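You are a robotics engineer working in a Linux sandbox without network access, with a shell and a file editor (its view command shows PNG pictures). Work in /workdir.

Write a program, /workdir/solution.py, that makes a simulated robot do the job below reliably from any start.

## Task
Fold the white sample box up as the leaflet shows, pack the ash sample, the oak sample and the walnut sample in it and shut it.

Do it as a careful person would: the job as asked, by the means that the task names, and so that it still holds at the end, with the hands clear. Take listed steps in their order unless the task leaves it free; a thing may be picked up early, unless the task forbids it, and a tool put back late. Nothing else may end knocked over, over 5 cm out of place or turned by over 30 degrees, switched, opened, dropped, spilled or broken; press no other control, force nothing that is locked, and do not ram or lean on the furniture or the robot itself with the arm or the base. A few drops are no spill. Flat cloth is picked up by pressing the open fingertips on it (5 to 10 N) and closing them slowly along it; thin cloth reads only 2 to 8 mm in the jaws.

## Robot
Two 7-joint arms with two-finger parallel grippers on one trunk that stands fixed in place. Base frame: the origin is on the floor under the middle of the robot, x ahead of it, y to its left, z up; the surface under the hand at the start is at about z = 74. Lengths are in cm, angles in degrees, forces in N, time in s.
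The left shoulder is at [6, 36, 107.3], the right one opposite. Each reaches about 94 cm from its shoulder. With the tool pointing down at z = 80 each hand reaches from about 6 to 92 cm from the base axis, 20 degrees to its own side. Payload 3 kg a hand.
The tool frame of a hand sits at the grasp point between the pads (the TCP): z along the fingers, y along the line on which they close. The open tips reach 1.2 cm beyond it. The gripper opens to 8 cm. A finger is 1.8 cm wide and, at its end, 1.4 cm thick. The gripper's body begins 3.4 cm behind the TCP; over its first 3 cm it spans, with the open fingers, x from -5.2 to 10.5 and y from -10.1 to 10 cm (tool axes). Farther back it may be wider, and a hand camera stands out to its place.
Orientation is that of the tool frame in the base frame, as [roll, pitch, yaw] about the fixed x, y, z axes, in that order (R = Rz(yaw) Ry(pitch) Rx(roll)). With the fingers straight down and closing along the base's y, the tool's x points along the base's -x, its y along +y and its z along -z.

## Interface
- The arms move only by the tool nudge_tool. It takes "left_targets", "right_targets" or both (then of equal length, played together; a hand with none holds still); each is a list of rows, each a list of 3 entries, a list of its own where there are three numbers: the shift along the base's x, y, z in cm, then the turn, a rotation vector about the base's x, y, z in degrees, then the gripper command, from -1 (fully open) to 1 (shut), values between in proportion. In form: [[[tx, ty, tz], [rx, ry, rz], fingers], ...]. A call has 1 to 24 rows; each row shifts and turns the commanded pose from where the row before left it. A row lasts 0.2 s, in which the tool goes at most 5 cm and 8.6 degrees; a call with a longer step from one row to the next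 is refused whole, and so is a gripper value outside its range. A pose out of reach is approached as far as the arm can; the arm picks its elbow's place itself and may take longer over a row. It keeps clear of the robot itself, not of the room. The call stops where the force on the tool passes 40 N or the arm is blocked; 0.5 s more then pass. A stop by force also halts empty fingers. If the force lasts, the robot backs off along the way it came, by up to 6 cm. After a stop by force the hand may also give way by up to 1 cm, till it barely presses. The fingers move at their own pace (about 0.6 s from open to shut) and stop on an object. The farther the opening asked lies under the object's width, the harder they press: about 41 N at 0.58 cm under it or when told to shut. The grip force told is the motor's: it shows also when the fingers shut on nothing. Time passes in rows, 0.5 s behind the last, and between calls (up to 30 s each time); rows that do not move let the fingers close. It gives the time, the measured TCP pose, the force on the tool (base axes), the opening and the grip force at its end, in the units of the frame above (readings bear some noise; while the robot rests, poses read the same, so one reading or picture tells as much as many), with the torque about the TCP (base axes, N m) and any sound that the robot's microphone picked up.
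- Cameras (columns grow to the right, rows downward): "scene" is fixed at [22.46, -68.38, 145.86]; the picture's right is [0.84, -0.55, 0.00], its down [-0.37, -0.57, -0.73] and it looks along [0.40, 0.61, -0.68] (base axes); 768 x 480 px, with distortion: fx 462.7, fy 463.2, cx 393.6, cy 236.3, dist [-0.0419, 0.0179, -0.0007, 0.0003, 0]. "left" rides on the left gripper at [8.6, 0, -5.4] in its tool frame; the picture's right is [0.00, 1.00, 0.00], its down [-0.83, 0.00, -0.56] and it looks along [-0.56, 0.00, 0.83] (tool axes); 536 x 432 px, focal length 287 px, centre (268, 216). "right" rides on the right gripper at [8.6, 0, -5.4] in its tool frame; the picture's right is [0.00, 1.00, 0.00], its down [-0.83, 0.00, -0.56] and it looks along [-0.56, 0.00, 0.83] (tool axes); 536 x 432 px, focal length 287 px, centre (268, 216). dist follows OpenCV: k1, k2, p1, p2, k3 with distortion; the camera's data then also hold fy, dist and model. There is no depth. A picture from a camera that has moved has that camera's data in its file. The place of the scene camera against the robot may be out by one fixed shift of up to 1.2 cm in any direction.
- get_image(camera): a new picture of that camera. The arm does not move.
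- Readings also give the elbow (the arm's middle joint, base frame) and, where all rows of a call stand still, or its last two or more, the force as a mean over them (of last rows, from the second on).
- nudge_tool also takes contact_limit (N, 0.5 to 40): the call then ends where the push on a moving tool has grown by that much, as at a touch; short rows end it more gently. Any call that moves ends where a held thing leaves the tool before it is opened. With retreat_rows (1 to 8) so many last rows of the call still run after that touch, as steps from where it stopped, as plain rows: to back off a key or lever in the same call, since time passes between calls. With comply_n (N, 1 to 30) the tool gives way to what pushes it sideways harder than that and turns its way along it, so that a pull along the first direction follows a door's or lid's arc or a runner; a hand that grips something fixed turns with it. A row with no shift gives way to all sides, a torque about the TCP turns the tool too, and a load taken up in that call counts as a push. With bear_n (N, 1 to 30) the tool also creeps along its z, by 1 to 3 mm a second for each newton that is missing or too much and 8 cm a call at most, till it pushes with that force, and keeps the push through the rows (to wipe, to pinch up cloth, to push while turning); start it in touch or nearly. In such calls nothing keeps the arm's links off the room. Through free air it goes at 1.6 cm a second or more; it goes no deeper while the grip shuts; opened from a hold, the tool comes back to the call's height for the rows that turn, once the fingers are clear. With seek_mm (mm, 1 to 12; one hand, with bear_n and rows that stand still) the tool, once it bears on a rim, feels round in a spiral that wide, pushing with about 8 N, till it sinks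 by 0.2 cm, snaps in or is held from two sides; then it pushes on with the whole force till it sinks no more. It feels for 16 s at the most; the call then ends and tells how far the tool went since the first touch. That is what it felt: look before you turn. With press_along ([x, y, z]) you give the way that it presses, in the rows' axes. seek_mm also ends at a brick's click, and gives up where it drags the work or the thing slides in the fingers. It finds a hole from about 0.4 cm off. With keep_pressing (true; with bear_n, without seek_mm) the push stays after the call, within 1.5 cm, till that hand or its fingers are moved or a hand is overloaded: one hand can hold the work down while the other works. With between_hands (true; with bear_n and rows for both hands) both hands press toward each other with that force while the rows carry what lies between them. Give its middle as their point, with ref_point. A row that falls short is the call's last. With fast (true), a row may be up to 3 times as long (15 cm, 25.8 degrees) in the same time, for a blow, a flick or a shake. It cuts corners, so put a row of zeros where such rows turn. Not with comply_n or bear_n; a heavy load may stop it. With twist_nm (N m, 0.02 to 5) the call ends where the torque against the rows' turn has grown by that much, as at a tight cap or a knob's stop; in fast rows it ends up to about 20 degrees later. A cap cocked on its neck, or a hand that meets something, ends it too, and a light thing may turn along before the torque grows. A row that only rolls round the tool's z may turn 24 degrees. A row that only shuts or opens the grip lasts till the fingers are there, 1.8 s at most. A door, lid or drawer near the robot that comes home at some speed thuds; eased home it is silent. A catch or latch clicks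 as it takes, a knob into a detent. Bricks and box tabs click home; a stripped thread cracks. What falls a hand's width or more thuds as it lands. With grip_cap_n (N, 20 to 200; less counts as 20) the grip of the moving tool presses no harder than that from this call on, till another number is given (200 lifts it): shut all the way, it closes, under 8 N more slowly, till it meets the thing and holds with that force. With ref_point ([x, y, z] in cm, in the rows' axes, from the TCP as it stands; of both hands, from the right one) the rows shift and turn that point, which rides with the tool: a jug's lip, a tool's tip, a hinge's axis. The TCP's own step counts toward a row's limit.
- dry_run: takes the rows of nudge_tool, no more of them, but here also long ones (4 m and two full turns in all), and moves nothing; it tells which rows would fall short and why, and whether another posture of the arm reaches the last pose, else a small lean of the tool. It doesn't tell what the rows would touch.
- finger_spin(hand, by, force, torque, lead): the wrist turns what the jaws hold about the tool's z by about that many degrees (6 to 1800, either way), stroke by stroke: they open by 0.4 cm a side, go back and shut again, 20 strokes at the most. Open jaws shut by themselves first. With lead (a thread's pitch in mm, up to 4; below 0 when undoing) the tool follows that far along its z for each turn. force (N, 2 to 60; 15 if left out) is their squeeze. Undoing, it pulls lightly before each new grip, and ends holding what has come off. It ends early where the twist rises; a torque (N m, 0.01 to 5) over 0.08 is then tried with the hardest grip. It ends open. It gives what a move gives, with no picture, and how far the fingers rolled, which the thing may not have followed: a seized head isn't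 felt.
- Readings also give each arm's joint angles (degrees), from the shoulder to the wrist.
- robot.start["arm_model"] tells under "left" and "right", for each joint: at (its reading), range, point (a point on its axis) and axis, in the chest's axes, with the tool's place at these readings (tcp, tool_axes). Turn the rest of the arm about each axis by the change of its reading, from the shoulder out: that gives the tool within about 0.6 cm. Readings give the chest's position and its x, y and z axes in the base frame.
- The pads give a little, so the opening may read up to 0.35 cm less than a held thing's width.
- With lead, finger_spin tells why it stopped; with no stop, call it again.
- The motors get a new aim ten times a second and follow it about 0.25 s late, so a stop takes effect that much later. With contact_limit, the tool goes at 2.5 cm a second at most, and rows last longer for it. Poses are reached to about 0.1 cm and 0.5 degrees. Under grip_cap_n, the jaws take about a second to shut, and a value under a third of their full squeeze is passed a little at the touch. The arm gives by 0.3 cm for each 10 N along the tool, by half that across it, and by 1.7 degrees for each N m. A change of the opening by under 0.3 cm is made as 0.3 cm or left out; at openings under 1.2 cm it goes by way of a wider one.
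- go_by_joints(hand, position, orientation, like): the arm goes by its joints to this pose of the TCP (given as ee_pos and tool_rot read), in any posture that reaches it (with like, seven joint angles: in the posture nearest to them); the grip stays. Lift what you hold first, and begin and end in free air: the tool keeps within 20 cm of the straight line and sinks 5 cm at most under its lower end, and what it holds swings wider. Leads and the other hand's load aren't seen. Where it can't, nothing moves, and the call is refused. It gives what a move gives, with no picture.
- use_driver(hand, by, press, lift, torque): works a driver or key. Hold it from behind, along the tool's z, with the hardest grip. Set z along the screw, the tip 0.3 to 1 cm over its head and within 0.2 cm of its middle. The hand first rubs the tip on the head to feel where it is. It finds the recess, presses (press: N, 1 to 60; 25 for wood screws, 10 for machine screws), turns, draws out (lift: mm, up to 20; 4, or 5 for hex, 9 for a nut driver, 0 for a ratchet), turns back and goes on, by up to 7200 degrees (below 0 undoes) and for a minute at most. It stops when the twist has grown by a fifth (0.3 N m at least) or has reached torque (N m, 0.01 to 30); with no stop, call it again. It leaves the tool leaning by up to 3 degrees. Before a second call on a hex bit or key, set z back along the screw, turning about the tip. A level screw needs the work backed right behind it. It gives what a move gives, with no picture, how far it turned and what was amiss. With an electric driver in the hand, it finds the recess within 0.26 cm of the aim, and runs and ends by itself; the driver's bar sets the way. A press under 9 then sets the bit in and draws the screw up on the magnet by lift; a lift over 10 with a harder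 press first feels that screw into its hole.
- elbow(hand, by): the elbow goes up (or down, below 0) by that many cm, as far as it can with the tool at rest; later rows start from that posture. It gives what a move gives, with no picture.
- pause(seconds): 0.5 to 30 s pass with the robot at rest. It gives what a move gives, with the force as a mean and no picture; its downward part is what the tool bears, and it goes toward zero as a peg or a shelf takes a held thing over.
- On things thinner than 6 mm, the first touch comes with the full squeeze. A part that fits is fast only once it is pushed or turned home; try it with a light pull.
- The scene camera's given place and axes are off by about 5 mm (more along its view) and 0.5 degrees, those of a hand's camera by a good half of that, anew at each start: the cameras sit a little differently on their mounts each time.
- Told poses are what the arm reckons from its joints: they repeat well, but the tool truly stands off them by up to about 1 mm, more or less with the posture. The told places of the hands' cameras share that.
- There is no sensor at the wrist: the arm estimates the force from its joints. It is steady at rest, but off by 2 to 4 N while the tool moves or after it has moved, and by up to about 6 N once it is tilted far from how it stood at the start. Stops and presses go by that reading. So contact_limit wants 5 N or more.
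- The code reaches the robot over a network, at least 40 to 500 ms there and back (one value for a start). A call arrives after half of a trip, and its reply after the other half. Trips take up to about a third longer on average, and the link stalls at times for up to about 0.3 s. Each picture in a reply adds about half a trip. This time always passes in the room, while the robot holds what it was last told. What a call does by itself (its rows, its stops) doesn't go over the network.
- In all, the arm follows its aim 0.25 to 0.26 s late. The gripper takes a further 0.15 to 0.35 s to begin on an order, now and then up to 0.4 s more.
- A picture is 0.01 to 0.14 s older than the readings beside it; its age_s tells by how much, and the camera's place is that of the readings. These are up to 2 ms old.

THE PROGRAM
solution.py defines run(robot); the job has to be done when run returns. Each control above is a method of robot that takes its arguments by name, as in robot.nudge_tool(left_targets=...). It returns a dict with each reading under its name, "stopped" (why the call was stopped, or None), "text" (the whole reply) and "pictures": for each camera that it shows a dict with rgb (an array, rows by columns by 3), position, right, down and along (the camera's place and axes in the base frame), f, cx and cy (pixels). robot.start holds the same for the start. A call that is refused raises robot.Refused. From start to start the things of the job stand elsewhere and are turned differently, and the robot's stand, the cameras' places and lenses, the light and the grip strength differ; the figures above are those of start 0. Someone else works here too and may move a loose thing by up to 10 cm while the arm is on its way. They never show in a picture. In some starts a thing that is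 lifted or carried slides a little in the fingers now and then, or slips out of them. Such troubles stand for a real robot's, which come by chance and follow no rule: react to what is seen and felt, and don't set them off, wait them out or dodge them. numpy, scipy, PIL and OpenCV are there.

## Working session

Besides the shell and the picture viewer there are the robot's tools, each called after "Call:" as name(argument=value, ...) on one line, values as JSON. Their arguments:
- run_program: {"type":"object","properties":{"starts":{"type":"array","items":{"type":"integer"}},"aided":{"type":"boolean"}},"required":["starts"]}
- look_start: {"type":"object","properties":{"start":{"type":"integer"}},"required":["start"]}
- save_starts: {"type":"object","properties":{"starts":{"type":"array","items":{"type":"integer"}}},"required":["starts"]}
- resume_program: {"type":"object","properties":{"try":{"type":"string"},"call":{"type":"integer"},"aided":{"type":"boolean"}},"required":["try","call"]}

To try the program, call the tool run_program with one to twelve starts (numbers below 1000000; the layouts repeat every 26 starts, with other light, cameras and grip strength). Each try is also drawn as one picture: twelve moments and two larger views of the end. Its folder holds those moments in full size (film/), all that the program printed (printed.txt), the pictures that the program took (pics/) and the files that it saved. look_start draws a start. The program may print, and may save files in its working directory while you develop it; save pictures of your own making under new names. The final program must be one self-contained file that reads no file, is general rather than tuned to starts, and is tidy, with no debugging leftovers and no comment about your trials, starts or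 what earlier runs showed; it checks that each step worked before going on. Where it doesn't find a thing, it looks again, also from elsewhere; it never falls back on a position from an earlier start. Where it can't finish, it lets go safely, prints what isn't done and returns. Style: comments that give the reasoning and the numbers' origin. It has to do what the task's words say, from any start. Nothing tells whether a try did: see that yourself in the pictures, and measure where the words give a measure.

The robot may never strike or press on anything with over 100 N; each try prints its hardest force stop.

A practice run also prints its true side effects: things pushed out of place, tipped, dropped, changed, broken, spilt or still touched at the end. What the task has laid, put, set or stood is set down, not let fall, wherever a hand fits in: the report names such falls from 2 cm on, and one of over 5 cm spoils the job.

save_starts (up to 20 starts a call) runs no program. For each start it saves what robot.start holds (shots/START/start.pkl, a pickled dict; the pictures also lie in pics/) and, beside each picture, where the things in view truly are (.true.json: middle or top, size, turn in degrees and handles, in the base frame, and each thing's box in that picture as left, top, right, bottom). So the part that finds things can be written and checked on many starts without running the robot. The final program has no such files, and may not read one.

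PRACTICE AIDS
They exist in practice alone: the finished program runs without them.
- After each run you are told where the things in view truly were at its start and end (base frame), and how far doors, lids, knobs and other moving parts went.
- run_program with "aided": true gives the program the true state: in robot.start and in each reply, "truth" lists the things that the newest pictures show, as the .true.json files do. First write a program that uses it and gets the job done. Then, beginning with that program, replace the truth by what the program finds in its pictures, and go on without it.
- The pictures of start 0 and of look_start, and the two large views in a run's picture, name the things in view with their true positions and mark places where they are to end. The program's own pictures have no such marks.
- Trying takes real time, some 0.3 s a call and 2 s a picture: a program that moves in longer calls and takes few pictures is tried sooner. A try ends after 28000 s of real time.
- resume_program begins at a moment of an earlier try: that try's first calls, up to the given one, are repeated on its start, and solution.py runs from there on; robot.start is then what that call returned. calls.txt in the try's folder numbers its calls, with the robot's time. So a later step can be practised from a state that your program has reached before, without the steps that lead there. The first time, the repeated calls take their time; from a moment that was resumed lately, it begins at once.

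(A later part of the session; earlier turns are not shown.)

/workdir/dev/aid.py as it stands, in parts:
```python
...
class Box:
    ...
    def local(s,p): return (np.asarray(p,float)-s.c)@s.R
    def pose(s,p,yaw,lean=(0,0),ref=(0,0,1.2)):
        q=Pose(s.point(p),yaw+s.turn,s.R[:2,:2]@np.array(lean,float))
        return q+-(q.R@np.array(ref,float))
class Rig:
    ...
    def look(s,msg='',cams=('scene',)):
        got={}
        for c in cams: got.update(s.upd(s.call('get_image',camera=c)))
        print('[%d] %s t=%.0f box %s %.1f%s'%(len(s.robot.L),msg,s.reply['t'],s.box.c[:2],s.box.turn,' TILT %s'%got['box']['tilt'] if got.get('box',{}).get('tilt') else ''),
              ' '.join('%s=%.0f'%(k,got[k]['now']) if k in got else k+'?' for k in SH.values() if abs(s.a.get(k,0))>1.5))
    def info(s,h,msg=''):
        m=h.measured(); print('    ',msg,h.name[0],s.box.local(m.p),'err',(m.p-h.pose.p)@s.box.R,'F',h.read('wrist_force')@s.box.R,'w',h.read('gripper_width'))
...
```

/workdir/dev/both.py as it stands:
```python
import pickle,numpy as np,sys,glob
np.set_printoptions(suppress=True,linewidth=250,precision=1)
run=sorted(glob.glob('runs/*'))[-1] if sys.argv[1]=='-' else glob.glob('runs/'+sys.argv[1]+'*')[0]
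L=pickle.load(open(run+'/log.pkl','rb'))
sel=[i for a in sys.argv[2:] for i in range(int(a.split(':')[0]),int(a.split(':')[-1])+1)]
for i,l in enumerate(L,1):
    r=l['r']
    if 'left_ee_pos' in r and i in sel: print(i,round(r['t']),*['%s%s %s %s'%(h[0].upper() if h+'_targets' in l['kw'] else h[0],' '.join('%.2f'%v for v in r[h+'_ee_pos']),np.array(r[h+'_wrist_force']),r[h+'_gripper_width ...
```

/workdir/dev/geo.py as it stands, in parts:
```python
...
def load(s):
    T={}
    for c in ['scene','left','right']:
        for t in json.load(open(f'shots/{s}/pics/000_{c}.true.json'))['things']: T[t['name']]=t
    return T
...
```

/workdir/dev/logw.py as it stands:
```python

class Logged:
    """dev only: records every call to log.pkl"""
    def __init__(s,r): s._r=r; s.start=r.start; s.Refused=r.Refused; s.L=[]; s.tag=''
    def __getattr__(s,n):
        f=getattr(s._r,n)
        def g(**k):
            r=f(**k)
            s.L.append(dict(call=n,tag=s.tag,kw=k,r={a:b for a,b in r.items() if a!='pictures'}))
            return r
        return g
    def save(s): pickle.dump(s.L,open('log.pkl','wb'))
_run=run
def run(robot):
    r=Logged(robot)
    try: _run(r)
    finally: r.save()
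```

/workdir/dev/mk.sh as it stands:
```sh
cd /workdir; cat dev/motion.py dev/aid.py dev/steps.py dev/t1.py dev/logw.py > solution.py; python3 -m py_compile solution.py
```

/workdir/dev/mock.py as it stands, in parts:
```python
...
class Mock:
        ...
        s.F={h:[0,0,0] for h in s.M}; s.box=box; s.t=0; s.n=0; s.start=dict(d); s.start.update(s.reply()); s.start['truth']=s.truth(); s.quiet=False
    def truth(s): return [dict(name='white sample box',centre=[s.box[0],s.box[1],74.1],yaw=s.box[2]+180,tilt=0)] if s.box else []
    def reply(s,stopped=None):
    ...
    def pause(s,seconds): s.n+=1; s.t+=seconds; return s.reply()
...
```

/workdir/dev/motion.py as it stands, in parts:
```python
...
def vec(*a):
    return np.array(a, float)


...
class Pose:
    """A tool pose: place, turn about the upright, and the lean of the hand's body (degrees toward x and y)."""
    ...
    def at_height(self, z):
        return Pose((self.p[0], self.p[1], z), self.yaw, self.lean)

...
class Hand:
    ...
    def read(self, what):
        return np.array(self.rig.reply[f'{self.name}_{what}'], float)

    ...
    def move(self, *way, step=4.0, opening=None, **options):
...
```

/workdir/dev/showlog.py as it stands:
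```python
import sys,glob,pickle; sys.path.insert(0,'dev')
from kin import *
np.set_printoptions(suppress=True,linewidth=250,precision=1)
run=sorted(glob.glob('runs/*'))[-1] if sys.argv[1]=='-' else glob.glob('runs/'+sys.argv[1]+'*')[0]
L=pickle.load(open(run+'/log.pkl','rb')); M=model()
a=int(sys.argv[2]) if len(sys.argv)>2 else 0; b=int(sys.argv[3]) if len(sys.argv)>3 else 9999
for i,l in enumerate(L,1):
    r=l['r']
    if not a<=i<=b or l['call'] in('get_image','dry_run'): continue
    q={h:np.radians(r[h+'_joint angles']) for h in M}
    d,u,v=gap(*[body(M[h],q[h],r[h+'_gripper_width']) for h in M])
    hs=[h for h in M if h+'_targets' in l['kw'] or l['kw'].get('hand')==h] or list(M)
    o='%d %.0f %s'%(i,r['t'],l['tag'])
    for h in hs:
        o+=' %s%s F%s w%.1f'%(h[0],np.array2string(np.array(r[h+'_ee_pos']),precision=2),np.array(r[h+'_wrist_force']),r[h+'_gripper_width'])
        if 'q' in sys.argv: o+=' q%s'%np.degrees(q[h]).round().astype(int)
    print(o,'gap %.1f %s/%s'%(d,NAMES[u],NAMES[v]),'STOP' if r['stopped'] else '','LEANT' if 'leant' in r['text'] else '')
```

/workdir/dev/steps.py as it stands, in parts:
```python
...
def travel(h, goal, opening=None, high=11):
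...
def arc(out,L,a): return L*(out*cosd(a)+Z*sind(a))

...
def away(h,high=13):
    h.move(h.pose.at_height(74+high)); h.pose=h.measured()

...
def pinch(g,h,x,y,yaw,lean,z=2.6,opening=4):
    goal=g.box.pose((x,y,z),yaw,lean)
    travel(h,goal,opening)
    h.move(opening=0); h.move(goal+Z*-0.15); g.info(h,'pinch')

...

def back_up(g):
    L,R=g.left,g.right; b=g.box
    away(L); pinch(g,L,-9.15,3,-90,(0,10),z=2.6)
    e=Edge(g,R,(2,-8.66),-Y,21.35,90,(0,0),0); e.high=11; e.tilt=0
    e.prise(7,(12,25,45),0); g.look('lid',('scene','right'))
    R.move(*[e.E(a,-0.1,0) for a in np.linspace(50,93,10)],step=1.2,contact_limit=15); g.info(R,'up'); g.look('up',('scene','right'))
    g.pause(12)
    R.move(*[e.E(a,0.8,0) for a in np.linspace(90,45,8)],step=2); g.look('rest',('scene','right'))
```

Call:
resume_program(try="035_start10", call=261, aided=true)

```text
start 10: the program ran to its end; ended at 527 s after 50 calls; force stops 2, the hardest at 40 N; side effects: sample box right side is still touched; picture: runs/036_start10/film.png
truly, at the start (base frame, cm): white sample box middle [52.4, -2.3, 74.1], turned 164.0 degrees; ash sample middle [82.0, 19.7, 74.8], turned 18.0 degrees; white sample box inside top [52.3, -2.4, 74.3], turned 164.0 degrees; oak sample middle [59.0, 27.0, 74.8], turned -86.0 degrees; walnut sample middle [70.5, 22.2, 74.8], turned -104.0 degrees; white sample box back wall middle [49.3, -12.9, 74.1], turned to -0.0 degrees (shut 90.0, open 0.0); white sample box right back ear middle [38.2, -9.7, 74.1], turned to 0.0 degrees (shut 90.0, open 0.0); white sample box right side middle [41.2, 1.0, 74.1], turned to -0.0 degrees (shut 90.0, open 0.0); white sample box left back ear middle [60.4, -16.1, 74.1], turned to 0.0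 degrees (shut 90.0, open 0.0); white sample box left side middle [63.5, -5.5, 74.1], turned to 0.0 degrees (shut 90.0, open 0.0); white sample box lid middle [46.3, -23.1, 74.1], turned to -0.0 degrees (shut 90.0, open 0.0); white sample box front wall middle [55.5, 8.4, 74.1], turned to -0.0 degrees (shut 90.0, open 0.0); white sample box right lid wing middle [36.1, -20.5, 74.1], turned to 0.0 degrees (shut 90.0, open 0.0); white sample box right front ear middle [44.4, 11.8, 74.1], turned to -0.0 degrees (shut 90.0, open 0.0); white sample box wall top middle [56.3, 11.1, 74.1], turned to -0.0 degrees (shut 90.0, open 0.0); white sample box left lid wing middle [56.4, -26.4, 74.1], turned to 0.0 degrees (shut 90.0, open 0.0)
truly, at the end (base frame, cm): white sample box middle [49.8, -5.3, 74.2], turned 177.0 degrees; ash sample middle [82.0, 19.7, 74.8], turned 18.0 degrees; white sample box inside top [49.8, -5.5, 74.3], turned 177.0 degrees; oak sample middle [59.0, 27.0, 74.8], turned -86.0 degrees; walnut sample middle [70.5, 22.2, 74.8], turned -104.0 degrees; white sample box right side middle [40.7, -4.9, 76.6], turned to 90.2 degrees (shut 90.0, open 0.0); white sample box inner wall middle [50.2, 2.7, 76.8], turned to 99.5 degrees (shut 90.0, open 0.0); white sample box wall top middle [50.2, 3.0, 79.1], turned to 79.5 degrees (shut 90.0, open 0.0); white sample box front wall middle [50.2, 3.4, 76.6], turned to 89.5 degrees (shut 90.0, open 0.0); white sample box right back ear middle [43.0, -13.5, 76.6], turned to 84.9 degrees (shut 90.0, open 0.0); white sample box lid flap middle [48.3, -34.7, 76.7], turned to 101.4 degrees (shut 90.0, open 0.0); white sample box left lid wing middle [57.1, -27.7, 76.4], turned to 99.4 degrees (shut 90.0, open 0.0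); white sample box lid middle [48.7, -27.0, 74.5], turned to -0.1 degrees (shut 90.0, open 0.0); white sample box right lid wing middle [40.0, -26.8, 76.4], turned to 90.3 degrees (shut 90.0, open 0.0); white sample box back wall middle [49.2, -16.4, 74.2], turned to 1.6 degrees (shut 90.0, open 0.0); white sample box left side middle [59.0, -5.8, 76.6], turned to 88.7 degrees (shut 90.0, open 0.0)
truly, parts that move: white sample box back wall turns from 90 (shut) to 0 (open) degrees: -0 at the start, -0.2 to 14.2 on the way, 1.6 at the end; white sample box right back ear turns from 90 (shut) to 0 (open) degrees: 0 at the start, 0 to 85 on the way, 84.9 at the end; white sample box right side turns from 90 (shut) to 0 (open) degrees: -0 at the start, -0 to 90.2 on the way, 90.2 at the end; white sample box left back ear turns from 90 (shut) to 0 (open) degrees: 0 at the start, 0 to 86.6 on the way, 86.5 at the end; white sample box left side turns from 90 (shut) to 0 (open) degrees: 0 at the start, 0 to 88.7 on the way, 88.7 at the end; white sample box lid turns from 90 (shut) to 0 (open) degrees: -0 at the start, -0.1 to 14.3 on the way, -0.1 at the end; white sample box front wall turns from 90 (shut) to 0 (open) degrees: -0 at the start, -0 to 89.5 on the way, 89.5 at the end; white sample box right lid wing turns from 90 (shut) to 0 (open) degrees: 0 at the start, 0 to 151.9 on the way, 90.3 at the end
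[1] start t=425 box [49.74 -5.35] -2.9 LS=89 RS=89 LBE=87 RBE=85 WT=79 IW=100 LW=100 RW=90
     swing r [-91.  15.  75. 150. -29.  30. -78.] 429.4 [ 0.04 -0.01 -0.05]
     prise 15: 14.9 r [ -0.03 -34.73   2.25] err [0. 0. 0.] F [ -1.99 -18.32   0.7 ] w 0.0
     prise 29: 11.1 r [ -0.03 -34.37   3.24] err [0. 0. 0.] F [ -2.98 -14.57   4.2 ] w 0.0
[12] nick t=443 box [49.77 -5.33] -2.6 LS=89 RS=89 LBE=87 RBE=85 FW=90 WT=79 IW=100 LW=100 RW=90 FL=8
     prise 25: 7.4 r [ -0.02 -34.23   3.02] err [0. 0. 0.] F [-0.42 -8.53  2.1 ] w 0.0
     prise 48: 1.6 r [ -0.   -33.05   4.27] err [0. 0. 0.] F [-2.68 -2.72  1.2 ] w 0.0
     over r [  0.01 -27.53   2.  ] err [0.01 0.12 0.19] F [-0.39 -2.42  2.7 ] w 0.0
[23] held t=473 box [49.8  -5.33] -2.6 LS=89 RS=89 LBE=86 RBE=85 FW=90 WT=79 IW? LW=100 RW=90 FL=170
[27] rest t=476 box [49.8  -5.35] -2.7 LS=89 RS=89 LBE=86 RBE=85 FW=90 WT=79 IW? LW=100 RW=90 FL=102
     swing l [-36.  36.  72. 141. -53.  32. -15.] 479.5 [ 0.05 -0.    0.06]
     pinch l [-9.22  3.2   3.67] err [-0.07 -0.01  0.04] F [-1.85 -1.09  5.5 ] w 0.27
   ! 36 stopped in row 8 (right hand): the force on the tool passed its limit at 40 N (the readings are from after the stop); the commanded pose is now the measured one
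   ! 38 stopped in row 9 (right hand): the force on the tool passed its limit at 40 N (the readings are from after the stop); the commanded pose is now the measured one
     prise 12: 2.2 r [  1.95 -30.12   5.69] err [0. 0. 0.] F [ 0.5  -4.08  1.7 ] w 0.0
     prise 25: 1.9 r [  1.94 -28.53  10.3 ] err [0. 0. 0.] F [-0.82 -3.84  0.8 ] w 0.0
     prise 45: -1.0 r [  1.9  -24.78  16.3 ] err [0. 0. 0.] F [ 0.04 -0.9   2.2 ] w 0.0
[43] lid t=502 box [49.77 -5.35] -2.7 LS=89 RS=90 LBE=86 RBE=85 FW=90 WT=79 IW=100 BW=2 LW=99 RW=90 FL=101
     up r [ 2.01 -8.48 21.79] err [0.01 0.06 0.02] F [ 0.74 -0.87  1.7 ] w 0.0
[46] up t=509 box [49.77 -5.33] -2.9 LS=89 RS=90 LFE=90 LBE=86 RBE=85 FW=90 WT=80 IW=100 BW=2 LW=99 RW=90 FL?
[50] rest t=526 box [49.8  -5.35] -2.7 LS=89 RS=90 LFE=90 LBE? RBE=85 FW=90 WT=80 IW=100 BW=2 LW=99 RW=90 FL=101
```

```bash
cd /workdir; python3 dev/both.py - 33:41;  python3 dev/showlog.py - 34 40 q | cut -c1-150; python3 - <<'E'
import pickle
L=pickle.load(open('/workdir/runs/036_start10/log.pkl','rb'))
for i in (35,37): print({k:(v if 'targets' not in k else (len(v),v[0])) for k,v in L[i]['kw'].items()}); print([x for x in L[i]['r']['text'].split('\n') if not x.startswith(('t:','left_','chest'))])
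E
```

```text
33 484 L40.74 -1.71 77.67 [-1.9 -1.   5.5] 0.27 r48.41 -36.98 87.02 [-1.9 -1.5  1.8] 0.0 
34 486 l40.76 -1.67 77.67 [-0.4 -0.6  1.8] 0.27 R50.29 -36.93 84.97 [ 1.7 -0.4  1.7] 0.0 
35 487 l40.75 -1.68 77.67 [-0.2 -0.2  0.2] 0.27 R50.20 -36.96 76.04 [-2.4 -0.9  2.4] 0.0 
36 489 l40.75 -1.66 77.67 [-1.1  0.5  2. ] 0.27 R50.19 -36.92 75.26 [-1.7 -1.1  6.4] 0.99 STOP
37 490 l40.75 -1.67 77.67 [-0.6 -0.3 -0.3] 0.27 R50.16 -36.93 75.26 [-2.6 -1.8  5.1] 0.0 
38 492 l40.76 -1.68 77.67 [ 0.1 -0.2  0.2] 0.27 R50.20 -36.33 75.26 [-1.9 -0.2  0.4] 0.0 STOP
39 495 l40.76 -1.51 77.69 [-1.9  4.8  1.2] 0.27 R50.31 -35.53 79.69 [ 0.3 -4.1  1.7] 0.0 
40 499 l40.74 -1.62 77.67 [-1.5  4.4  4. ] 0.27 R50.37 -33.94 84.30 [-1.  -3.8  0.8] 0.0 
41 502 l40.75 -1.68 77.68 [-0.5  0.5  1. ] 0.27 R50.51 -30.19 90.30 [ 0.  -0.9  2.2] 0.0 
34 486  r[ 50.29 -36.93  84.97] F[ 1.7 -0.4  1.7] w0.0 q[-70  20  64 146 -38  30 -62] gap 27.5 block/block  
35 487  r[ 50.2  -36.96  76.04] F[-2.4 -0.9  2.4] w0.0 q[-50  33  39 141 -59  23 -46] gap 26.9 block/block  
36 489  r[ 50.19 -36.92  75.26] F[-1.7 -1.1  6.4] w1.0 q[-48  34  37 140 -61  23 -45] gap 26.9 block/block STOP 
37 490  r[ 50.16 -36.93  75.26] F[-2.6 -1.8  5.1] w0.0 q[-48  34  37 140 -61  23 -45] gap 27.0 block/block  
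38 492  r[ 50.2  -36.33  75.26] F[-1.9 -0.2  0.4] w0.0 q[-48  34  37 140 -61  23 -44] gap 26.4 block/block STOP 
39 495  r[ 50.31 -35.53  79.69] F[ 0.3 -4.1  1.7] w0.0 q[-54  27  46 144 -50  26 -50] gap 25.8 block/block  
40 499  r[ 50.37 -33.94  84.3 ] F[-1.  -3.8  0.8] w0.0 q[-62  20  59 146 -38  29 -57] gap 24.9 block/block  
{'right_targets': (12, [[0.0, 0.0, -0.14166666666666572], [0.0, 0.0, 0.0], 1.0]), 'contact_limit': 5}
['right_ee_pos: [50.19, -36.92, 75.26]', 'right_tool_rot: [-180.0, 0.0, -92.8]', 'right_wrist_force: [-1.7, -1.1, 6.4]', 'right_wrist_torque: [0.05, -0.16, -0.15]', 'right_gripper_width: 0.99', 'right_grasp_force: 0.0', 'right_joint angles: [-48.4, 34.1, 37.1, 140.0, -60.6, 22.8, -45.0]', 'right_elbow: [25.09, -50.0, 129.8]', "right joints allow a turn about the tool's z of: [250.0, -170.0]", 'stops so far: 1, the hardest at 40 N', 'stopped in row 8 (right hand): the force on the tool passed its limit at 40 N (the readings are from after the stop); the commanded pose is now the measured one']
{'right_targets': (10, [[0.0, 0.0, 0.0], [0.0, 0.0, 0.0], 1.0]), 'bear_n': 7, 'press_along': [0.0478764274710877, 0.9988532663472677, -0.0]}
['right_ee_pos: [50.2, -36.33, 75.26]', 'right_tool_rot: [-180.0, 0.0, -92.8]', 'right_wrist_force: [-1.9, -0.2, 0.4]', 'right_mean force: [-1.73, -2.83, 6.46]', 'right_wrist_torque: [-0.08, -0.25, -0.12]', 'right_gripper_width: 0.0', 'right_grasp_force: 0.1', 'right_joint angles: [-47.7, 34.0, 37.1, 140.1, -60.6, 22.8, -44.2]', 'right_elbow: [25.31, -49.79, 129.81]', "right joints allow a turn about the tool's z of: [250.0, -170.0]", 'stops so far: 2, the hardest at 40 N', 'stopped in row 9 (right hand): the force on the tool passed its limit at 40 N (the readings are from after the stop); the commanded pose is now the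 measured one']
```

```bash
cd /workdir
python3 - <<'E'
s=open('dev/steps.py').read()
s=s[:s.index('def back_up(g)')]
s+='''
def lid_point(a,s,n=0.0):
    """point s along the lid, n off its inner face, after a degrees of back wall + lid"""
    w=min(a,90)
    return vec(0,-8.66,0.15)+arc(-Y,4.89,w)+arc(-Y,s,a)+arc(-Y,n,a+90)

def lid_push(g,a,off=0.0,x=2):
    lean=-np.interp(a,(20,90,130,180),(25,5,5,20))
    s=np.interp(a,(70,90,130,180),(16.3,14.5,13,11))
    along=np.interp(a,(70,90),(-0.6,1.2))
    return g.box.pose(lid_point(a,s,-0.15-off)+X*x,90,(0,lean),(-0.9*np.interp(a,(150,170),(1,-1)),0,along))

def back_up(g):
    L,R=g.left,g.right; b=g.box
    away(L); pinch(g,L,-9.15,4,-90,(0,18),z=2.6)
    W=lambda a: b.pose(lid_point(a,12.3,3.0)+X*8.55,90,(0,np.interp(a,(0,55),(-5,22))),(0,0,0.4))
    travel(R,W(0),3.2); R.move(opening=0,grip_cap_n=20); g.info(R,'wing')
    R.move(*[W(a) for a in np.linspace(0,55,9)],step=1.0,contact_limit=15); g.info(R,'up'); g.look('lid',('scene','right')); g.pause(8)
    R.move(*[W(a) for a in np.linspace(55,34,4)],step=1.5); R.move(opening=3.2); R.move(R.pose+Z*6); g.look('free',('scene','right'))
    rest=g.a['BW']+0.77*g.a['LID']
    travel(R,lid_push(g,rest)+Y*-3,1.3,high=20)
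    R.move(*[lid_push(g,a) for a in np.linspace(rest,115,14)],step=1.2,contact_limit=15); g.info(R,'up'); g.look('up',('scene','right'))
    g.pause(12)
    R.move(*[lid_push(g,a,0.8) for a in np.linspace(112,55,8)],step=2); g.look('rest',('scene','right'))
'''
s=s.replace("    h.move(opening=0); h.move(goal+Z*-0.15)","    h.move(opening=0); h.move(goal+Z*-0.1)")
open('dev/steps.py','w').write(s)
E
cat > dev/t1.py <<'E'
def run(robot):
    g=Rig(robot,(-90,90)); g.look('start'); L,R=g.left,g.right; b=g.box
    back_up(g)
E
sh dev/mk.sh; sed -n 285,289p runs/036_start10/calls.txt; sed -i "s/rest=g.a\['BW'\]+0.77\*g.a\['LID'\]/rest=g.a.get('BW',30)+0.77*g.a.get('LID',0)/" dev/steps.py; sh dev/mk.sh; python3 dev/mock.py 49.7,-5.35,-2.7 036 25
```

```text
285 474.7 s nudge_tool
286 475.9 s nudge_tool
287 475.9 s get_image
288 476.0 s get_image
289 477.2 s nudge_tool

mock done 33 calls 63 s
```

Call:
resume_program(try="036_start10", call=286, aided=true)

```text
start 10: the program ran to its end; ended at 552 s after 33 calls; force stops 0; side effects: sample box right side is still touched; picture: runs/037_start10/film.png
truly, at the start (base frame, cm): white sample box middle [52.4, -2.3, 74.1], turned 164.0 degrees; ash sample middle [82.0, 19.7, 74.8], turned 18.0 degrees; white sample box inside top [52.3, -2.4, 74.3], turned 164.0 degrees; oak sample middle [59.0, 27.0, 74.8], turned -86.0 degrees; walnut sample middle [70.5, 22.2, 74.8], turned -104.0 degrees; white sample box back wall middle [49.3, -12.9, 74.1], turned to -0.0 degrees (shut 90.0, open 0.0); white sample box right back ear middle [38.2, -9.7, 74.1], turned to 0.0 degrees (shut 90.0, open 0.0); white sample box right side middle [41.2, 1.0, 74.1], turned to -0.0 degrees (shut 90.0,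 open 0.0); white sample box left back ear middle [60.4, -16.1, 74.1], turned to 0.0 degrees (shut 90.0, open 0.0); white sample box left side middle [63.5, -5.5, 74.1], turned to 0.0 degrees (shut 90.0, open 0.0); white sample box lid middle [46.3, -23.1, 74.1], turned to -0.0 degrees (shut 90.0, open 0.0); white sample box front wall middle [55.5, 8.4, 74.1], turned to -0.0 degrees (shut 90.0, open 0.0); white sample box right lid wing middle [36.1, -20.5, 74.1], turned to 0.0 degrees (shut 90.0, open 0.0); white sample box right front ear middle [44.4, 11.8, 74.1], turned to -0.0 degrees (shut 90.0, open 0.0); white sample box wall top middle [56.3, 11.1, 74.1], turned to -0.0 degrees (shut 90.0, open 0.0); white sample box left lid wing middle [56.4, -26.4, 74.1], turned to 0.0 degrees (shut 90.0, open 0.0)
truly, at the end (base frame, cm): white sample box middle [49.8, -5.2, 74.2], turned 177.0 degrees; ash sample middle [82.0, 19.7, 74.8], turned 18.0 degrees; white sample box inside top [49.8, -5.4, 74.3], turned 177.0 degrees; oak sample middle [59.0, 27.0, 74.8], turned -86.0 degrees; walnut sample middle [70.5, 22.2, 74.8], turned -104.0 degrees; white sample box lid flap middle [48.9, -24.6, 91.9], turned to 101.7 degrees (shut 90.0, open 0.0); white sample box right side middle [40.7, -4.8, 76.6], turned to 90.3 degrees (shut 90.0, open 0.0); white sample box lid middle [49.0, -21.9, 84.4], turned to 10.6 degrees (shut 90.0, open 0.0); white sample box wall top middle [50.2, 3.1, 79.1], turned to 79.5 degrees (shut 90.0, open 0.0); white sample box front wall middle [50.2, 3.5, 76.6], turned to 89.5 degrees (shut 90.0, open 0.0); white sample box left lid wing middle [57.8, -20.9, 85.7], turned to 90.4 degrees (shut 90.0, open 0.0); white sample box right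 back ear middle [43.0, -13.4, 76.6], turned to 86.9 degrees (shut 90.0, open 0.0); white sample box right lid wing middle [40.4, -20.1, 85.7], turned to 90.3 degrees (shut 90.0, open 0.0); white sample box back wall middle [49.3, -15.6, 75.9], turned to 45.2 degrees (shut 90.0, open 0.0); white sample box left side middle [59.0, -5.6, 76.6], turned to 88.7 degrees (shut 90.0, open 0.0); white sample box left back ear middle [55.9, -13.9, 76.7], turned to 87.3 degrees (shut 90.0, open 0.0)
truly, parts that move: white sample box back wall turns from 90 (shut) to 0 (open) degrees: -0 at the start, -0.2 to 90.5 on the way, 45.2 at the end; white sample box right back ear turns from 90 (shut) to 0 (open) degrees: 0 at the start, 0 to 90 on the way, 86.9 at the end; white sample box right side turns from 90 (shut) to 0 (open) degrees: -0 at the start, -0 to 91.6 on the way, 90.3 at the end; white sample box left back ear turns from 90 (shut) to 0 (open) degrees: 0 at the start, 0 to 90 on the way, 87.3 at the end; white sample box left side turns from 90 (shut) to 0 (open) degrees: 0 at the start, 0 to 88.7 on the way, 88.7 at the end; white sample box lid turns from 90 (shut) to 0 (open) degrees: -0 at the start, -1.7 to 24.4 on the way, 10.6 at the end; white sample box front wall turns from 90 (shut) to 0 (open) degrees: -0 at the start, -0 to 89.5 on the way, 89.5 at the end; white sample box right lid wing turns from 90 (shut) to 0 (open) degrees: 0 at the start, 0 to 90.4 on the way, 90.3 at the end
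[1] start t=476 box [49.8  -5.35] -2.7 LS=89 RS=89 LBE=86 RBE=85 FW=90 WT=79 LW=100 RW=90 FL=102
     swing l [-42.  39.  72. 144. -56.  24. -18.] 479.5 [ 0.05  0.04 -0.01]
     pinch l [-9.15  4.34  3.78] err [ 0.   -0.03  0.14] F [-1.62  2.43  5.6 ] w 0.27
     swing r [-74.  44.  72. 132. -54.  47. -52.] 486.1 [-0.03 -0.02 -0.02]
     wing r [  8.55 -25.95   3.58] err [ 0.   -0.07  0.03] F [ 1.31 -4.44  2.2 ] w 0.27
     up r [  8.61 -15.98  16.33] err [ 0.06 -0.06  0.01] F [-0.21 -4.01  1.3 ] w 0.27
[15] lid t=500 box [49.9  -5.05] -2.1 TILT 2 LS=89 RS=92 LBE=86 RBE=88 FW=90 WT=79 BW=48 LID=7 LW=89 RW=90 FL=102
[21] free t=513 box [49.8  -5.22] -2.6 LS=89 RS=90 LFE=90 LBE=86 RBE=86 FW=90 WT=80 IW=100 BW=15 LID=-2 LW=90 RW=90 FL=102
     swing r [-106.   80.   96.  138.  -58.   73.  -60.] 516.7 [0.08 0.02 0.03]
     up r [ 1.93 -4.05 18.49] err [-0.07  0.01 -0.02] F [-0.93 -1.64  1.4 ] w 1.29
[29] up t=535 box [49.85 -5.15] -2.3 LS=89 RS=90 LFE=90 LBE=90 RBE=90 FW=90 WT=80 IW=100 BW=90 LID=24 LW=90 RW=90 FL=102
[33] rest t=551 box [49.83 -5.22] -2.6 LS=89 RS=90 LFE? LBE=87 RBE=87 FW=90 WT=80 IW? BW=45 LID=11 LW=90 RW=90 FL=102
```

```bash
cd /workdir
cat >> dev/steps.py <<'E'

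def pick(g,h,name,off=0.0):
    t=g.T[name+' sample']; yaw=t['yaw']%180-180
    goal=Pose((*t['centre'][:2],74+0.6+1.2),yaw); goal=goal+goal.R[:,0]*off
    travel(h,goal+Z*2.5,6,high=9); h.move(goal,step=0.8,contact_limit=10)
    h.move(opening=0,grip_cap_n=40); g.info(h,'grip'); away(h,12)

def put(g,h,x,y):
    goal=g.box.pose((x,y,0.9),-90)
    h.move(goal.at_height(86),step=2.5); h.move(goal+Z*2.2,step=1.5,contact_limit=12); h.move(goal+Z*-0.15,step=0.3,contact_limit=6); g.info(h,'put')
    h.move(opening=4.6); away(h,11)

def samples(g):
    for n in ('ash','oak','walnut'):
        t=g.T.get(n+' sample')
        if t: print('      ',n,g.box.local(t['centre']),round((t['yaw']-g.box.turn)%180),t.get('tilt'))

def pack(g):
    L,R=g.left,g.right; b=g.box
    R.move(R.pose+vec(0,-8,6)); L.move(opening=3); away(L,12)
    pick(g,L,'ash'); put(g,L,3.9,-1.8); g.look('1',('scene','left'))
    pick(g,L,'oak'); put(g,L,-3.9,-1.8); g.look('2',('scene','left')); samples(g)
    for y in (-4.5,1):
        travel(L,b.pose((0,y,2.6),-90),0,high=8); L.move(b.pose((0,y,0.9),-90),step=0.5,contact_limit=8); L.move(opening=2.4); L.move(opening=1.3); away(L,9)
    g.look('spread',('scene','left')); samples(g)
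    pick(g,L,'walnut',4.3); put(g,L,0,5.2); g.look('3',('scene','left')); samples(g)

def shut(g):
    L,R=g.left,g.right; b=g.box
    stop=lambda y: b.pose((-3,y,3.0),-90,(0,22),(-0.9,0,1.2))
    travel(L,stop(10.2),4); L.move(stop(8.85),step=0.3)
    rest=g.a.get('BW',45)+0.77*g.a.get('LID',10)
    travel(R,lid_push(g,rest,x=3)+Y*-3,1.3,high=24)
    for a0,a1 in ((rest,120),(120,150),(150,162),(162,170),(170,180)):
        R.move(*[lid_push(g,a,x=3) for a in np.linspace(a0,a1,8)],step=0.9,contact_limit=20); g.info(R,'shut %d'%a1); g.look('',('scene','left'))
    g.pause(15)
    R.move(R.pose+Z*1.5,step=0.3); g.look('eased',('scene','left')); away(R,14); away(L,14); g.pause(10); g.look('free',('scene','left','right'))
E
cat > dev/t1.py <<'E'
def run(robot):
    g=Rig(robot,(-90,90)); g.look('start'); L,R=g.left,g.right; b=g.box
    pack(g); shut(g)
E
python3 - <<'E'
s=open('/workdir/dev/mock.py').read()
s=s.replace("tilt=0)] if s.box else []","tilt=0)]+[dict(name=n+' sample',centre=c,yaw=y) for n,c,y in (('ash',[82,19.7,74.8],18),('oak',[59,27,74.8],-86),('walnut',[70.5,22.2,74.8],-104))] if s.box else []")
open('/workdir/dev/mock.py','w').write(s)
E
sh dev/mk.sh; tail -4 runs/037_start10/calls.txt; python3 dev/mock.py 49.8,-5.2,-2.6 037
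```

```text
316 547.9 s pause
317 551.4 s nudge_tool
318 551.4 s get_image
319 551.5 s get_image
  MOCK 5 pack:418>pick:402>travel:175 swing left err 0.0 dev 9.9 low -0.0 gap 28.3 block/block [ -21.   73.   59.   61.  -59.   74. -132.]
mock done 90 calls 131 s
```

Call:
resume_program(try="037_start10", call=317, aided=true)

```text
start 10: the program ran to its end; ended at 703 s after 90 calls; force stops 0; side effects: sample box lid is still touched; walnut sample was let fall 2 cm into its place; picture: runs/038_start10/film.png
truly, at the start (base frame, cm): white sample box middle [52.4, -2.3, 74.1], turned 164.0 degrees; ash sample middle [82.0, 19.7, 74.8], turned 18.0 degrees; white sample box inside top [52.3, -2.4, 74.3], turned 164.0 degrees; oak sample middle [59.0, 27.0, 74.8], turned -86.0 degrees; walnut sample middle [70.5, 22.2, 74.8], turned -104.0 degrees; white sample box back wall middle [49.3, -12.9, 74.1], turned to -0.0 degrees (shut 90.0, open 0.0); white sample box right back ear middle [38.2, -9.7, 74.1], turned to 0.0 degrees (shut 90.0, open 0.0); white sample box right side middle [41.2, 1.0, 74.1], turned to -0.0 degrees (shut 90.0, open 0.0); white sample box left back ear middle [60.4, -16.1, 74.1], turned to 0.0 degrees (shut 90.0, open 0.0); white sample box left side middle [63.5, -5.5, 74.1], turned to 0.0 degrees (shut 90.0, open 0.0); white sample box lid middle [46.3, -23.1, 74.1], turned to -0.0 degrees (shut 90.0, open 0.0); white sample box front wall middle [55.5, 8.4, 74.1], turned to -0.0 degrees (shut 90.0, open 0.0); white sample box right lid wing middle [36.1, -20.5, 74.1], turned to 0.0 degrees (shut 90.0, open 0.0); white sample box right front ear middle [44.4, 11.8, 74.1], turned to -0.0 degrees (shut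 90.0, open 0.0); white sample box wall top middle [56.3, 11.1, 74.1], turned to -0.0 degrees (shut 90.0, open 0.0); white sample box left lid wing middle [56.4, -26.4, 74.1], turned to 0.0 degrees (shut 90.0, open 0.0)
truly, at the end (base frame, cm): white sample box middle [50.0, -5.3, 74.1], turned -179.0 degrees; ash sample middle [55.1, -7.1, 75.1], turned 94.0 degrees; white sample box inside top [50.0, -5.5, 74.3], turned -179.0 degrees; oak sample middle [55.7, 18.3, 74.8], turned -87.0 degrees; walnut sample middle [70.8, 23.3, 74.8], turned -104.0 degrees; white sample box lid flap middle [49.9, 0.2, 85.3], turned to 101.5 degrees (shut 90.0, open 0.0); white sample box lid middle [50.1, -7.5, 83.1], turned to 66.3 degrees (shut 90.0, open 0.0); white sample box left lid wing middle [58.7, -6.1, 81.6], turned to 90.4 degrees (shut 90.0, open 0.0); white sample box wall top middle [49.9, 3.0, 79.1], turned to 79.8 degrees (shut 90.0, open 0.0); white sample box inner wall middle [49.9, 2.6, 76.8], turned to 99.2 degrees (shut 90.0, open 0.0); white sample box front wall middle [49.9, 3.4, 76.6], turned to 89.5 degrees (shut 90.0, open 0.0); white sample box left side middle [59.2, -5.2, 76.6], turned to 89.2 degrees (shut 90.0, open 0.0); white sample box right lid wing middle [41.4, -6.4, 81.6], turned to 90.2 degrees (shut 90.0, open 0.0); white sample box left back ear middle [56.6, -13.6, 76.6], turned to 89.1 degrees (shut 90.0, open 0.0); white sample box back wall middle [50.2, -14.3, 76.6], turned to 83.5 degrees (shut 90.0, open 0.0); white sample box right side middle [40.9, -5.5, 76.6], turned to 90.2 degrees (shut 90.0, open 0.0)
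truly, parts that move: white sample box back wall turns from 90 (shut) to 0 (open) degrees: -0 at the start, -0.2 to 90.5 on the way, 83.5 at the end; white sample box right back ear turns from 90 (shut) to 0 (open) degrees: 0 at the start, 0 to 90 on the way, 89.2 at the end; white sample box right side turns from 90 (shut) to 0 (open) degrees: -0 at the start, -0 to 91.6 on the way, 90.2 at the end; white sample box left back ear turns from 90 (shut) to 0 (open) degrees: 0 at the start, 0 to 90 on the way, 89.1 at the end; white sample box left side turns from 90 (shut) to 0 (open) degrees: 0 at the start, 0 to 89.2 on the way, 89.2 at the end; white sample box lid turns from 90 (shut) to 0 (open) degrees: -0 at the start, -1.7 to 90.3 on the way, 66.3 at the end; white sample box front wall turns from 90 (shut) to 0 (open) degrees: -0 at the start, -0 to 89.5 on the way, 89.5 at the end; white sample box right lid wing turns from 90 (shut) to 0 (open) degrees: 0 at the start, 0 to 90.4 on the way, 90.2 at the end
 heard: thud | stopped in row 6 (left hand): the held thing left the tool; the commanded pose is now the measured one
     put l [-3.89 -1.79  2.07] err [0.01 0.01 0.12] F [0.26 0.81 0.8 ] w 0.0
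[30] 2 t=605 box [49.83 -5.22] -2.6 LS=89 RS=90 LBE=87 RBE=87 FW=90 WT=80 IW=100 BW=44 LID=10 LW? RW=90 FL=102
       ash [ 3.86 -1.9   1.1 ] 90 0
       oak [ 4.81 23.76  0.8 ] 96 0
       walnut [19.42 28.32  0.8 ] 79 0
[44] spread t=620 box [49.83 -5.22] -2.6 LS=89 RS=90 LBE=87 RBE=87 FW=90 WT=80 IW=100 BW=44 LID=10 LW=90 RW? FL=102
       ash [ 4.96 -1.85  1.1 ] 93 0
       oak [ 4.81 23.76  0.8 ] 96 0
       walnut [19.42 28.32  0.8 ] 79 0
     swing l [-43.  55.  57.  99. -54.  58. -69.] 622.2 [-0.01 -0.04  0.05]
     grip l [20.33 32.63  1.75] err [ 0.06  0.09 -0.05] F [-0.87  1.56  1.2 ] w 3.93
   ! 50 stopped in row 3 (left hand): the held thing left the tool; the commanded pose is now the measured one
     put l [-0.02  5.14  1.99] err [-0.02 -0.06  0.04] F [-0.85  1.06 -0.3 ] w 0.0
[57] 3 t=641 box [49.83 -5.22] -2.6 LS=89 RS=90 LBE=87 RBE=87 FW=90 WT=80 IW=100 BW=44 LID=10 LW=90 RW? FL=102
       ash [ 4.96 -1.85  1.1 ] 93 0
       oak [ 4.81 23.76  0.8 ] 96 0
       walnut [19.67 29.44  0.8 ] 79 0
     swing l [-57.  52.  74. 141. -60.  32. -30.] 642.8 [0.04 0.03 0.04]
     shut 120 r [ 3.04 -3.15 17.7 ] err [ 0.04 -0.05 -0.12] F [-0.87 -2.94  2.  ] w 1.29
[68]  t=661 box [49.88 -5.15] -2.1 LS=89 RS=90 LBE=90 RBE? FW=90 WT=80 IW=100 BW=90 LID=30 LW=90 RW=90 FL=102
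     shut 150 r [ 3.03  0.72 12.17] err [ 0.03  0.   -0.11] F [-3.02 -2.11  2.6 ] w 1.29
[71]  t=665 box [49.95 -5.15] -1.0 LS=89 RS=90 LBE=90 RBE? FW=90 WT=80 IW=99 BW=90 LID=60 LW=90 RW=90 FL=102
     shut 162 r [2.97 2.3  9.95] err [-0.03 -0.01 -0.06] F [-3.3  -0.26  3.4 ] w 1.29
[74]  t=667 box [50.05 -5.15] 0.3 LS=89 RS=90 LBE=90 RBE=90 FW=90 WT=80 IW=99 BW=90 LID=73 LW=90 RW=90 FL=102
     shut 170 r [3.01 3.07 8.49] err [ 0.01  0.02 -0.09] F [-1.5  -0.19  3.8 ] w 1.29
[77]  t=670 box [50.05 -5.15] 1.0 LS=89 RS? LBE=90 RBE=90 FW=90 WT=80 IW=99 BW=90 LID=80 LW=90 RW=90 FL=102
     shut 180 r [2.95 2.71 6.55] err [-0.05 -0.06 -0.08] F [-0.68  1.11  4.8 ] w 1.29
[80]  t=672 box [50.05 -5.45] 1.0 LS=89 RS=90 LBE? RBE=90 FW=90 WT=80 IW=99 BW=90 LID=90 LW=90 RW=90 FL=102
[84] eased t=690 box [50.05 -5.39] 1.1 LS=89 RS=90 LBE? RBE=90 FW=90 WT=80 IW=99 BW=88 LID=85 LW=90 RW=90 FL=102
[90] free t=703 box [50.05 -5.35] 1.0 LS=89 RS=90 LBE=89 RBE? FW=90 WT=80 IW=99 BW=84 LID=66 LW=90 RW=90 FL=102
```

```bash
cd /workdir
head -c 1500 runs/038_start10/printed.txt; sed -n 393,399p runs/038_start10/calls.txt; python3 dev/both.py - 7:26 | cut -d' ' -f1-12; python3 - <<'E'
import pickle
d=pickle.load(open('/workdir/runs/038_start10/log.pkl','rb'))
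T=[l['r']['truth'] for l in d if l['r'].get('truth')][-3]
for t in T[:30]:
    if 'flap' in t['name'] or 'inside' in t['name'] or t['name']=='white sample box' or 'oak' in t['name']: print(t)
E
```

```text
[1] start t=551 box [49.83 -5.22] -2.6 LS=89 RS=90 RBE=87 FW=90 WT=80 IW=100 BW=45 LID=11 LW=90 RW=90 FL=102
     swing l [   5.   56.    7.   64.   -7.   60. -150.] 559.0 [-0.05 -0.01  0.  ]
     grip l [31.09 26.34  1.85] err [ 0.07 -0.01  0.05] F [-0.34  0.99 -0.4 ] w 3.9
     put l [ 3.79 -1.77  2.17] err [-0.11  0.03  0.22] F [1.16 0.85 0.7 ] w 3.9
[17] 1 t=578 box [49.83 -5.22] -2.6 LS=89 RS=90 LBE=87 RBE=87 FW=90 WT=80 IW=100 BW=44 LID=10 LW=90 RW? FL=102
     swing l [-61.  45.  66. 126. -58.  49. -43.] 581.7 [0.   0.02 0.  ]
     grip l [ 7.69 32.6   1.82] err [-0.03 -0.    0.02] F [0.35 1.02 0.9 ] w 3.93
   ! 24 heard: thud | stopped in row 6 (left hand): the held thing left the tool; the commanded pose is now the measured one
     put l [-3.89 -1.79  2.07] err [0.01 0.01 0.12] F [0.26 0.81 0.8 ] w 0.0
[30] 2 t=605 box [49.83 -5.22] -2.6 LS=89 RS=90 LBE=87 RBE=87 FW=90 WT=80 IW=100 BW=44 LID=10 LW? RW=90 FL=102
       ash [ 3.86 -1.9   1.1 ] 90 0
       oak [ 4.81 23.76  0.8 ] 96 0
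       walnut [19.42 28.32  0.8 ] 79 0
[44] spread t=620 box [49.83 -5.22] -2.6 LS=89 RS=90 LBE=87 RBE=87 FW=90 WT=80 IW=100 BW=44 LID=10 LW=90 RW? FL=102
       ash [ 4.96 -1.85  1.1 ] 93 0
       oak [ 4.81 23.76  0.8 ] 96 0
       walnut [19.42 28.32  0.8 ] 79 0
     swing l [-43.  55.  57.  99. -54.  58. -69.] 622.2 [-0.01 -0.04  0.05]
     grip l [20.33 32.63  1.75] err [ 0.06  0.09 -0.05] F [-0.87  1.56  1.2 ] w 3.93
   ! 50 stopped in row 3 (left hand): the held thing left the tool393 670.2 s get_image
394 670.3 s get_image
395 672.5 s nudge_tool
396 672.6 s get_image
397 672.7 s get_image
398 688.3 s pause
399 689.9 s nudge_tool
7 561 L82.02 19.68 78.42 [-0.4  1.8  1. ] 5.97
8 562 L81.99 19.69 75.82 [ 0.3 -0.2 -0.3] 5.97 r50.90 -35.47
9 564 L82.07 19.69 75.85 [-0.3  1.  -0.4] 3.9 r50.90
10 565 L82.05 19.74 85.91 [-0.5  1.4 -0.8] 3.9 r50.92 -35.46
11 569 L53.61 -7.16 86.20 [-0.4  3.4  1.2] 3.9 r50.91
12 573 L53.59 -7.16 78.50 [0.9 0.5 0.5] 3.9 r50.90 -35.46 96.08
13 575 L53.53 -7.16 76.17 [1.2 0.8 0.7] 3.9 r50.91 -35.47 96.07
14 576 L53.53 -7.16 76.18 [1.2 0.9 1. ] 4.62 r50.90 -35.47
15 578 L53.59 -7.14 85.23 [ 0.1 -0.3 -0.5] 4.62 r50.92 -35.47
18 582 l59.00 31.02 85.00 [-0.3  1.7  0.5] 4.62 r50.91
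19 583 L58.94 26.98 83.02 [-0.4  0.7  0.8] 6.0 r50.90
20 584 L59.04 27.01 78.28 [ 0.8 -0.6  0.5] 6.0 r50.90
21 586 L58.98 27.01 75.83 [0.3 0.9 0.9] 6.0 r50.90 -35.47 96.07
22 587 L58.97 27.00 75.82 [0.4 1.  0.9] 3.93 r50.90 -35.46
23 589 L58.95 26.99 85.96 [ 0.4  1.  -2.3] 3.93
24 590 L54.34 14.97 86.01 [0.6 0.  0.1] 0.0 r50.89 -35.49
25 601 L45.82 -6.77 78.38 [-0.3  1.7  1.2] 0.0 r50.89
26 603 L45.86 -6.84 76.07 [0.3 0.8 0.8] 0.0 r50.89 -35.50 96.07
{'name': 'white sample box', 'centre': [50.0, -5.3, 74.1], 'size': [18.3, 17.3, 0.3], 'yaw': -179.0, 'tilt': 0, 'foot_top_z': [74.0, 74.3]}
{'name': 'white sample box inside', 'top': [50.0, -5.5, 74.3], 'size': [15.6, 13.6], 'yaw': -179.0}
{'name': 'oak sample', 'centre': [55.7, 18.3, 74.8], 'size': [11.0, 4.0, 1.7], 'yaw': -87.0, 'tilt': 0, 'foot_top_z': [74.0, 75.7]}
{'name': 'white sample box lid flap', 'centre': [49.9, 0.2, 85.3], 'handles': [[49.9, 0.6, 84.1]], 'moves': 'turns', 'axis': [-1.0, -0.02, 0.0], 'pivot': [50.0, -0.5, 87.2], 'now': 101.5, 'shut_open': [90.0, 0.0]}
```

View /workdir/runs/038_start10/film.png

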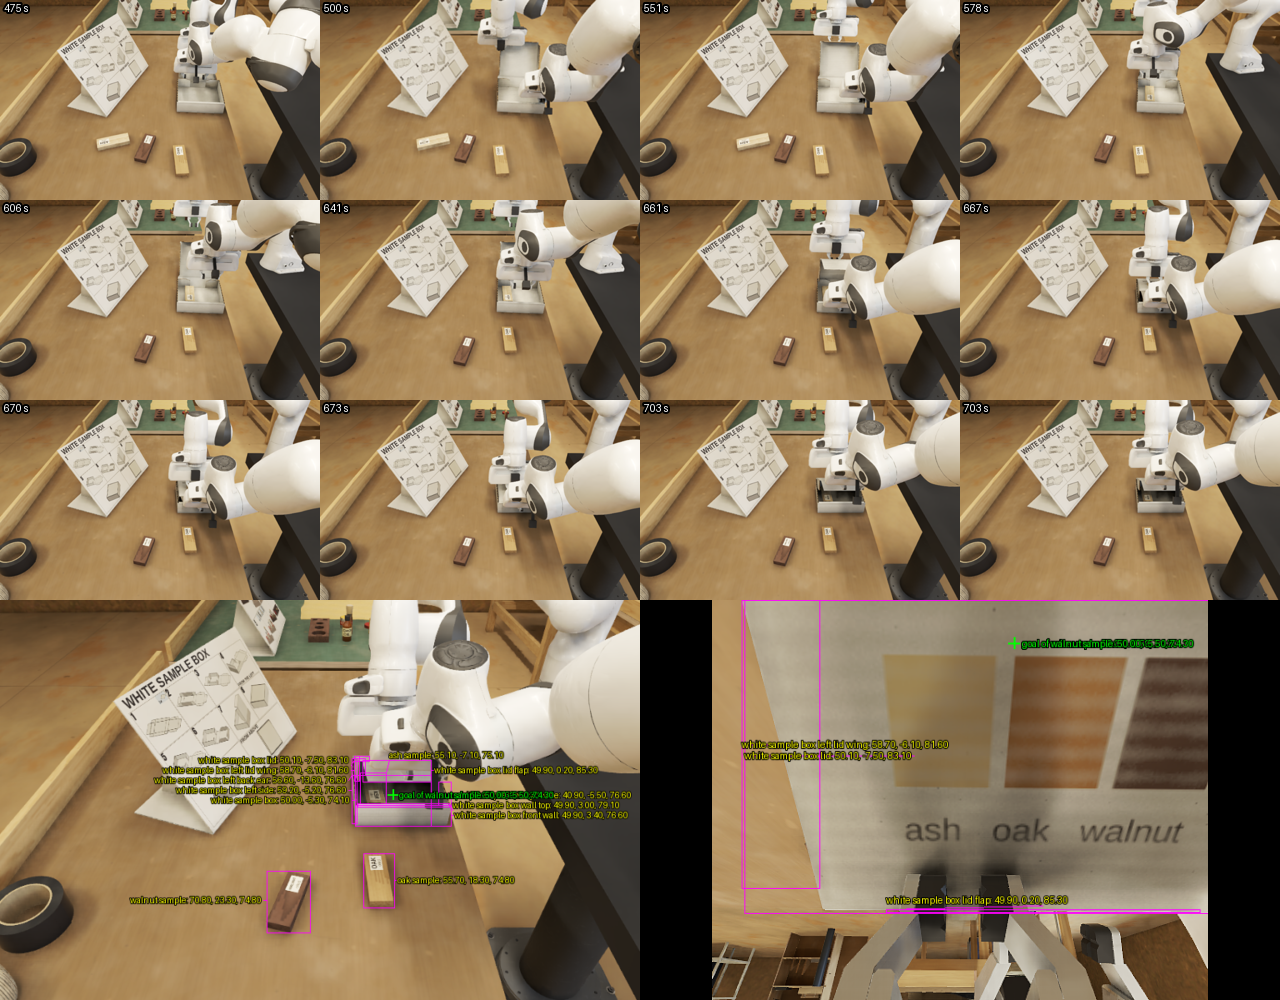

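```bash
cd /workdir; python3 - <<'E'
import pickle
d=pickle.load(open('/workdir/runs/038_start10/log.pkl','rb'))
for i in (8,9,10,11,12,21,22,23,47,48,49,50):
    r=d[i]['r']; print(i+1,r['t'],r['left_ee_pos'],r['left_gripper_width'],r['left_grasp_force'],r['left_wrist_torque'],len(d[i]['kw']['left_targets']),[x for x in r['text'].split('\n') if not x.startswith(('t:','left','right','chest'))])
E
```

```text
9 564.3 [82.07, 19.69, 75.85] 3.9 41.4 [-0.32, 0.1, -0.11] 1 []
10 565.4 [82.05, 19.74, 85.91] 3.9 41.1 [-0.41, 0.02, -0.1] 3 []
11 569.2 [53.61, -7.16, 86.2] 3.9 41.5 [-0.48, 0.0, -0.04] 16 []
12 572.9 [53.59, -7.16, 78.5] 3.9 41.0 [-0.26, 0.21, -0.04] 6 []
13 575.1 [53.53, -7.16, 76.17] 3.9 40.8 [-0.26, 0.1, -0.02] 8 []
22 587.4 [58.97, 27.0, 75.82] 3.93 41.5 [-0.25, 0.14, -0.12] 1 []
23 588.6 [58.95, 26.99, 85.96] 3.93 41.2 [-0.23, 0.12, -0.04] 3 []
24 590.3 [54.34, 14.97, 86.01] 0.0 23.9 [-0.26, 0.13, -0.1] 15 ['heard: thud', 'stopped in row 6 (left hand): the held thing left the tool; the commanded pose is now the measured one']
48 626.2 [71.6, 26.44, 75.79] 5.97 0.1 [-0.24, -0.04, 0.01] 4 []
49 627.9 [71.6, 26.46, 75.75] 3.93 40.9 [-0.26, -0.04, 0.03] 1 []
50 629.1 [71.56, 26.41, 85.96] 0.0 27.1 [-0.32, -0.03, 0.03] 3 ['stopped in row 3 (left hand): the held thing left the tool; the commanded pose is now the measured one']
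51 632.5 [50.0, -0.06, 85.94] 0.0 27.8 [-0.24, 0.12, -0.11] 14 []
```

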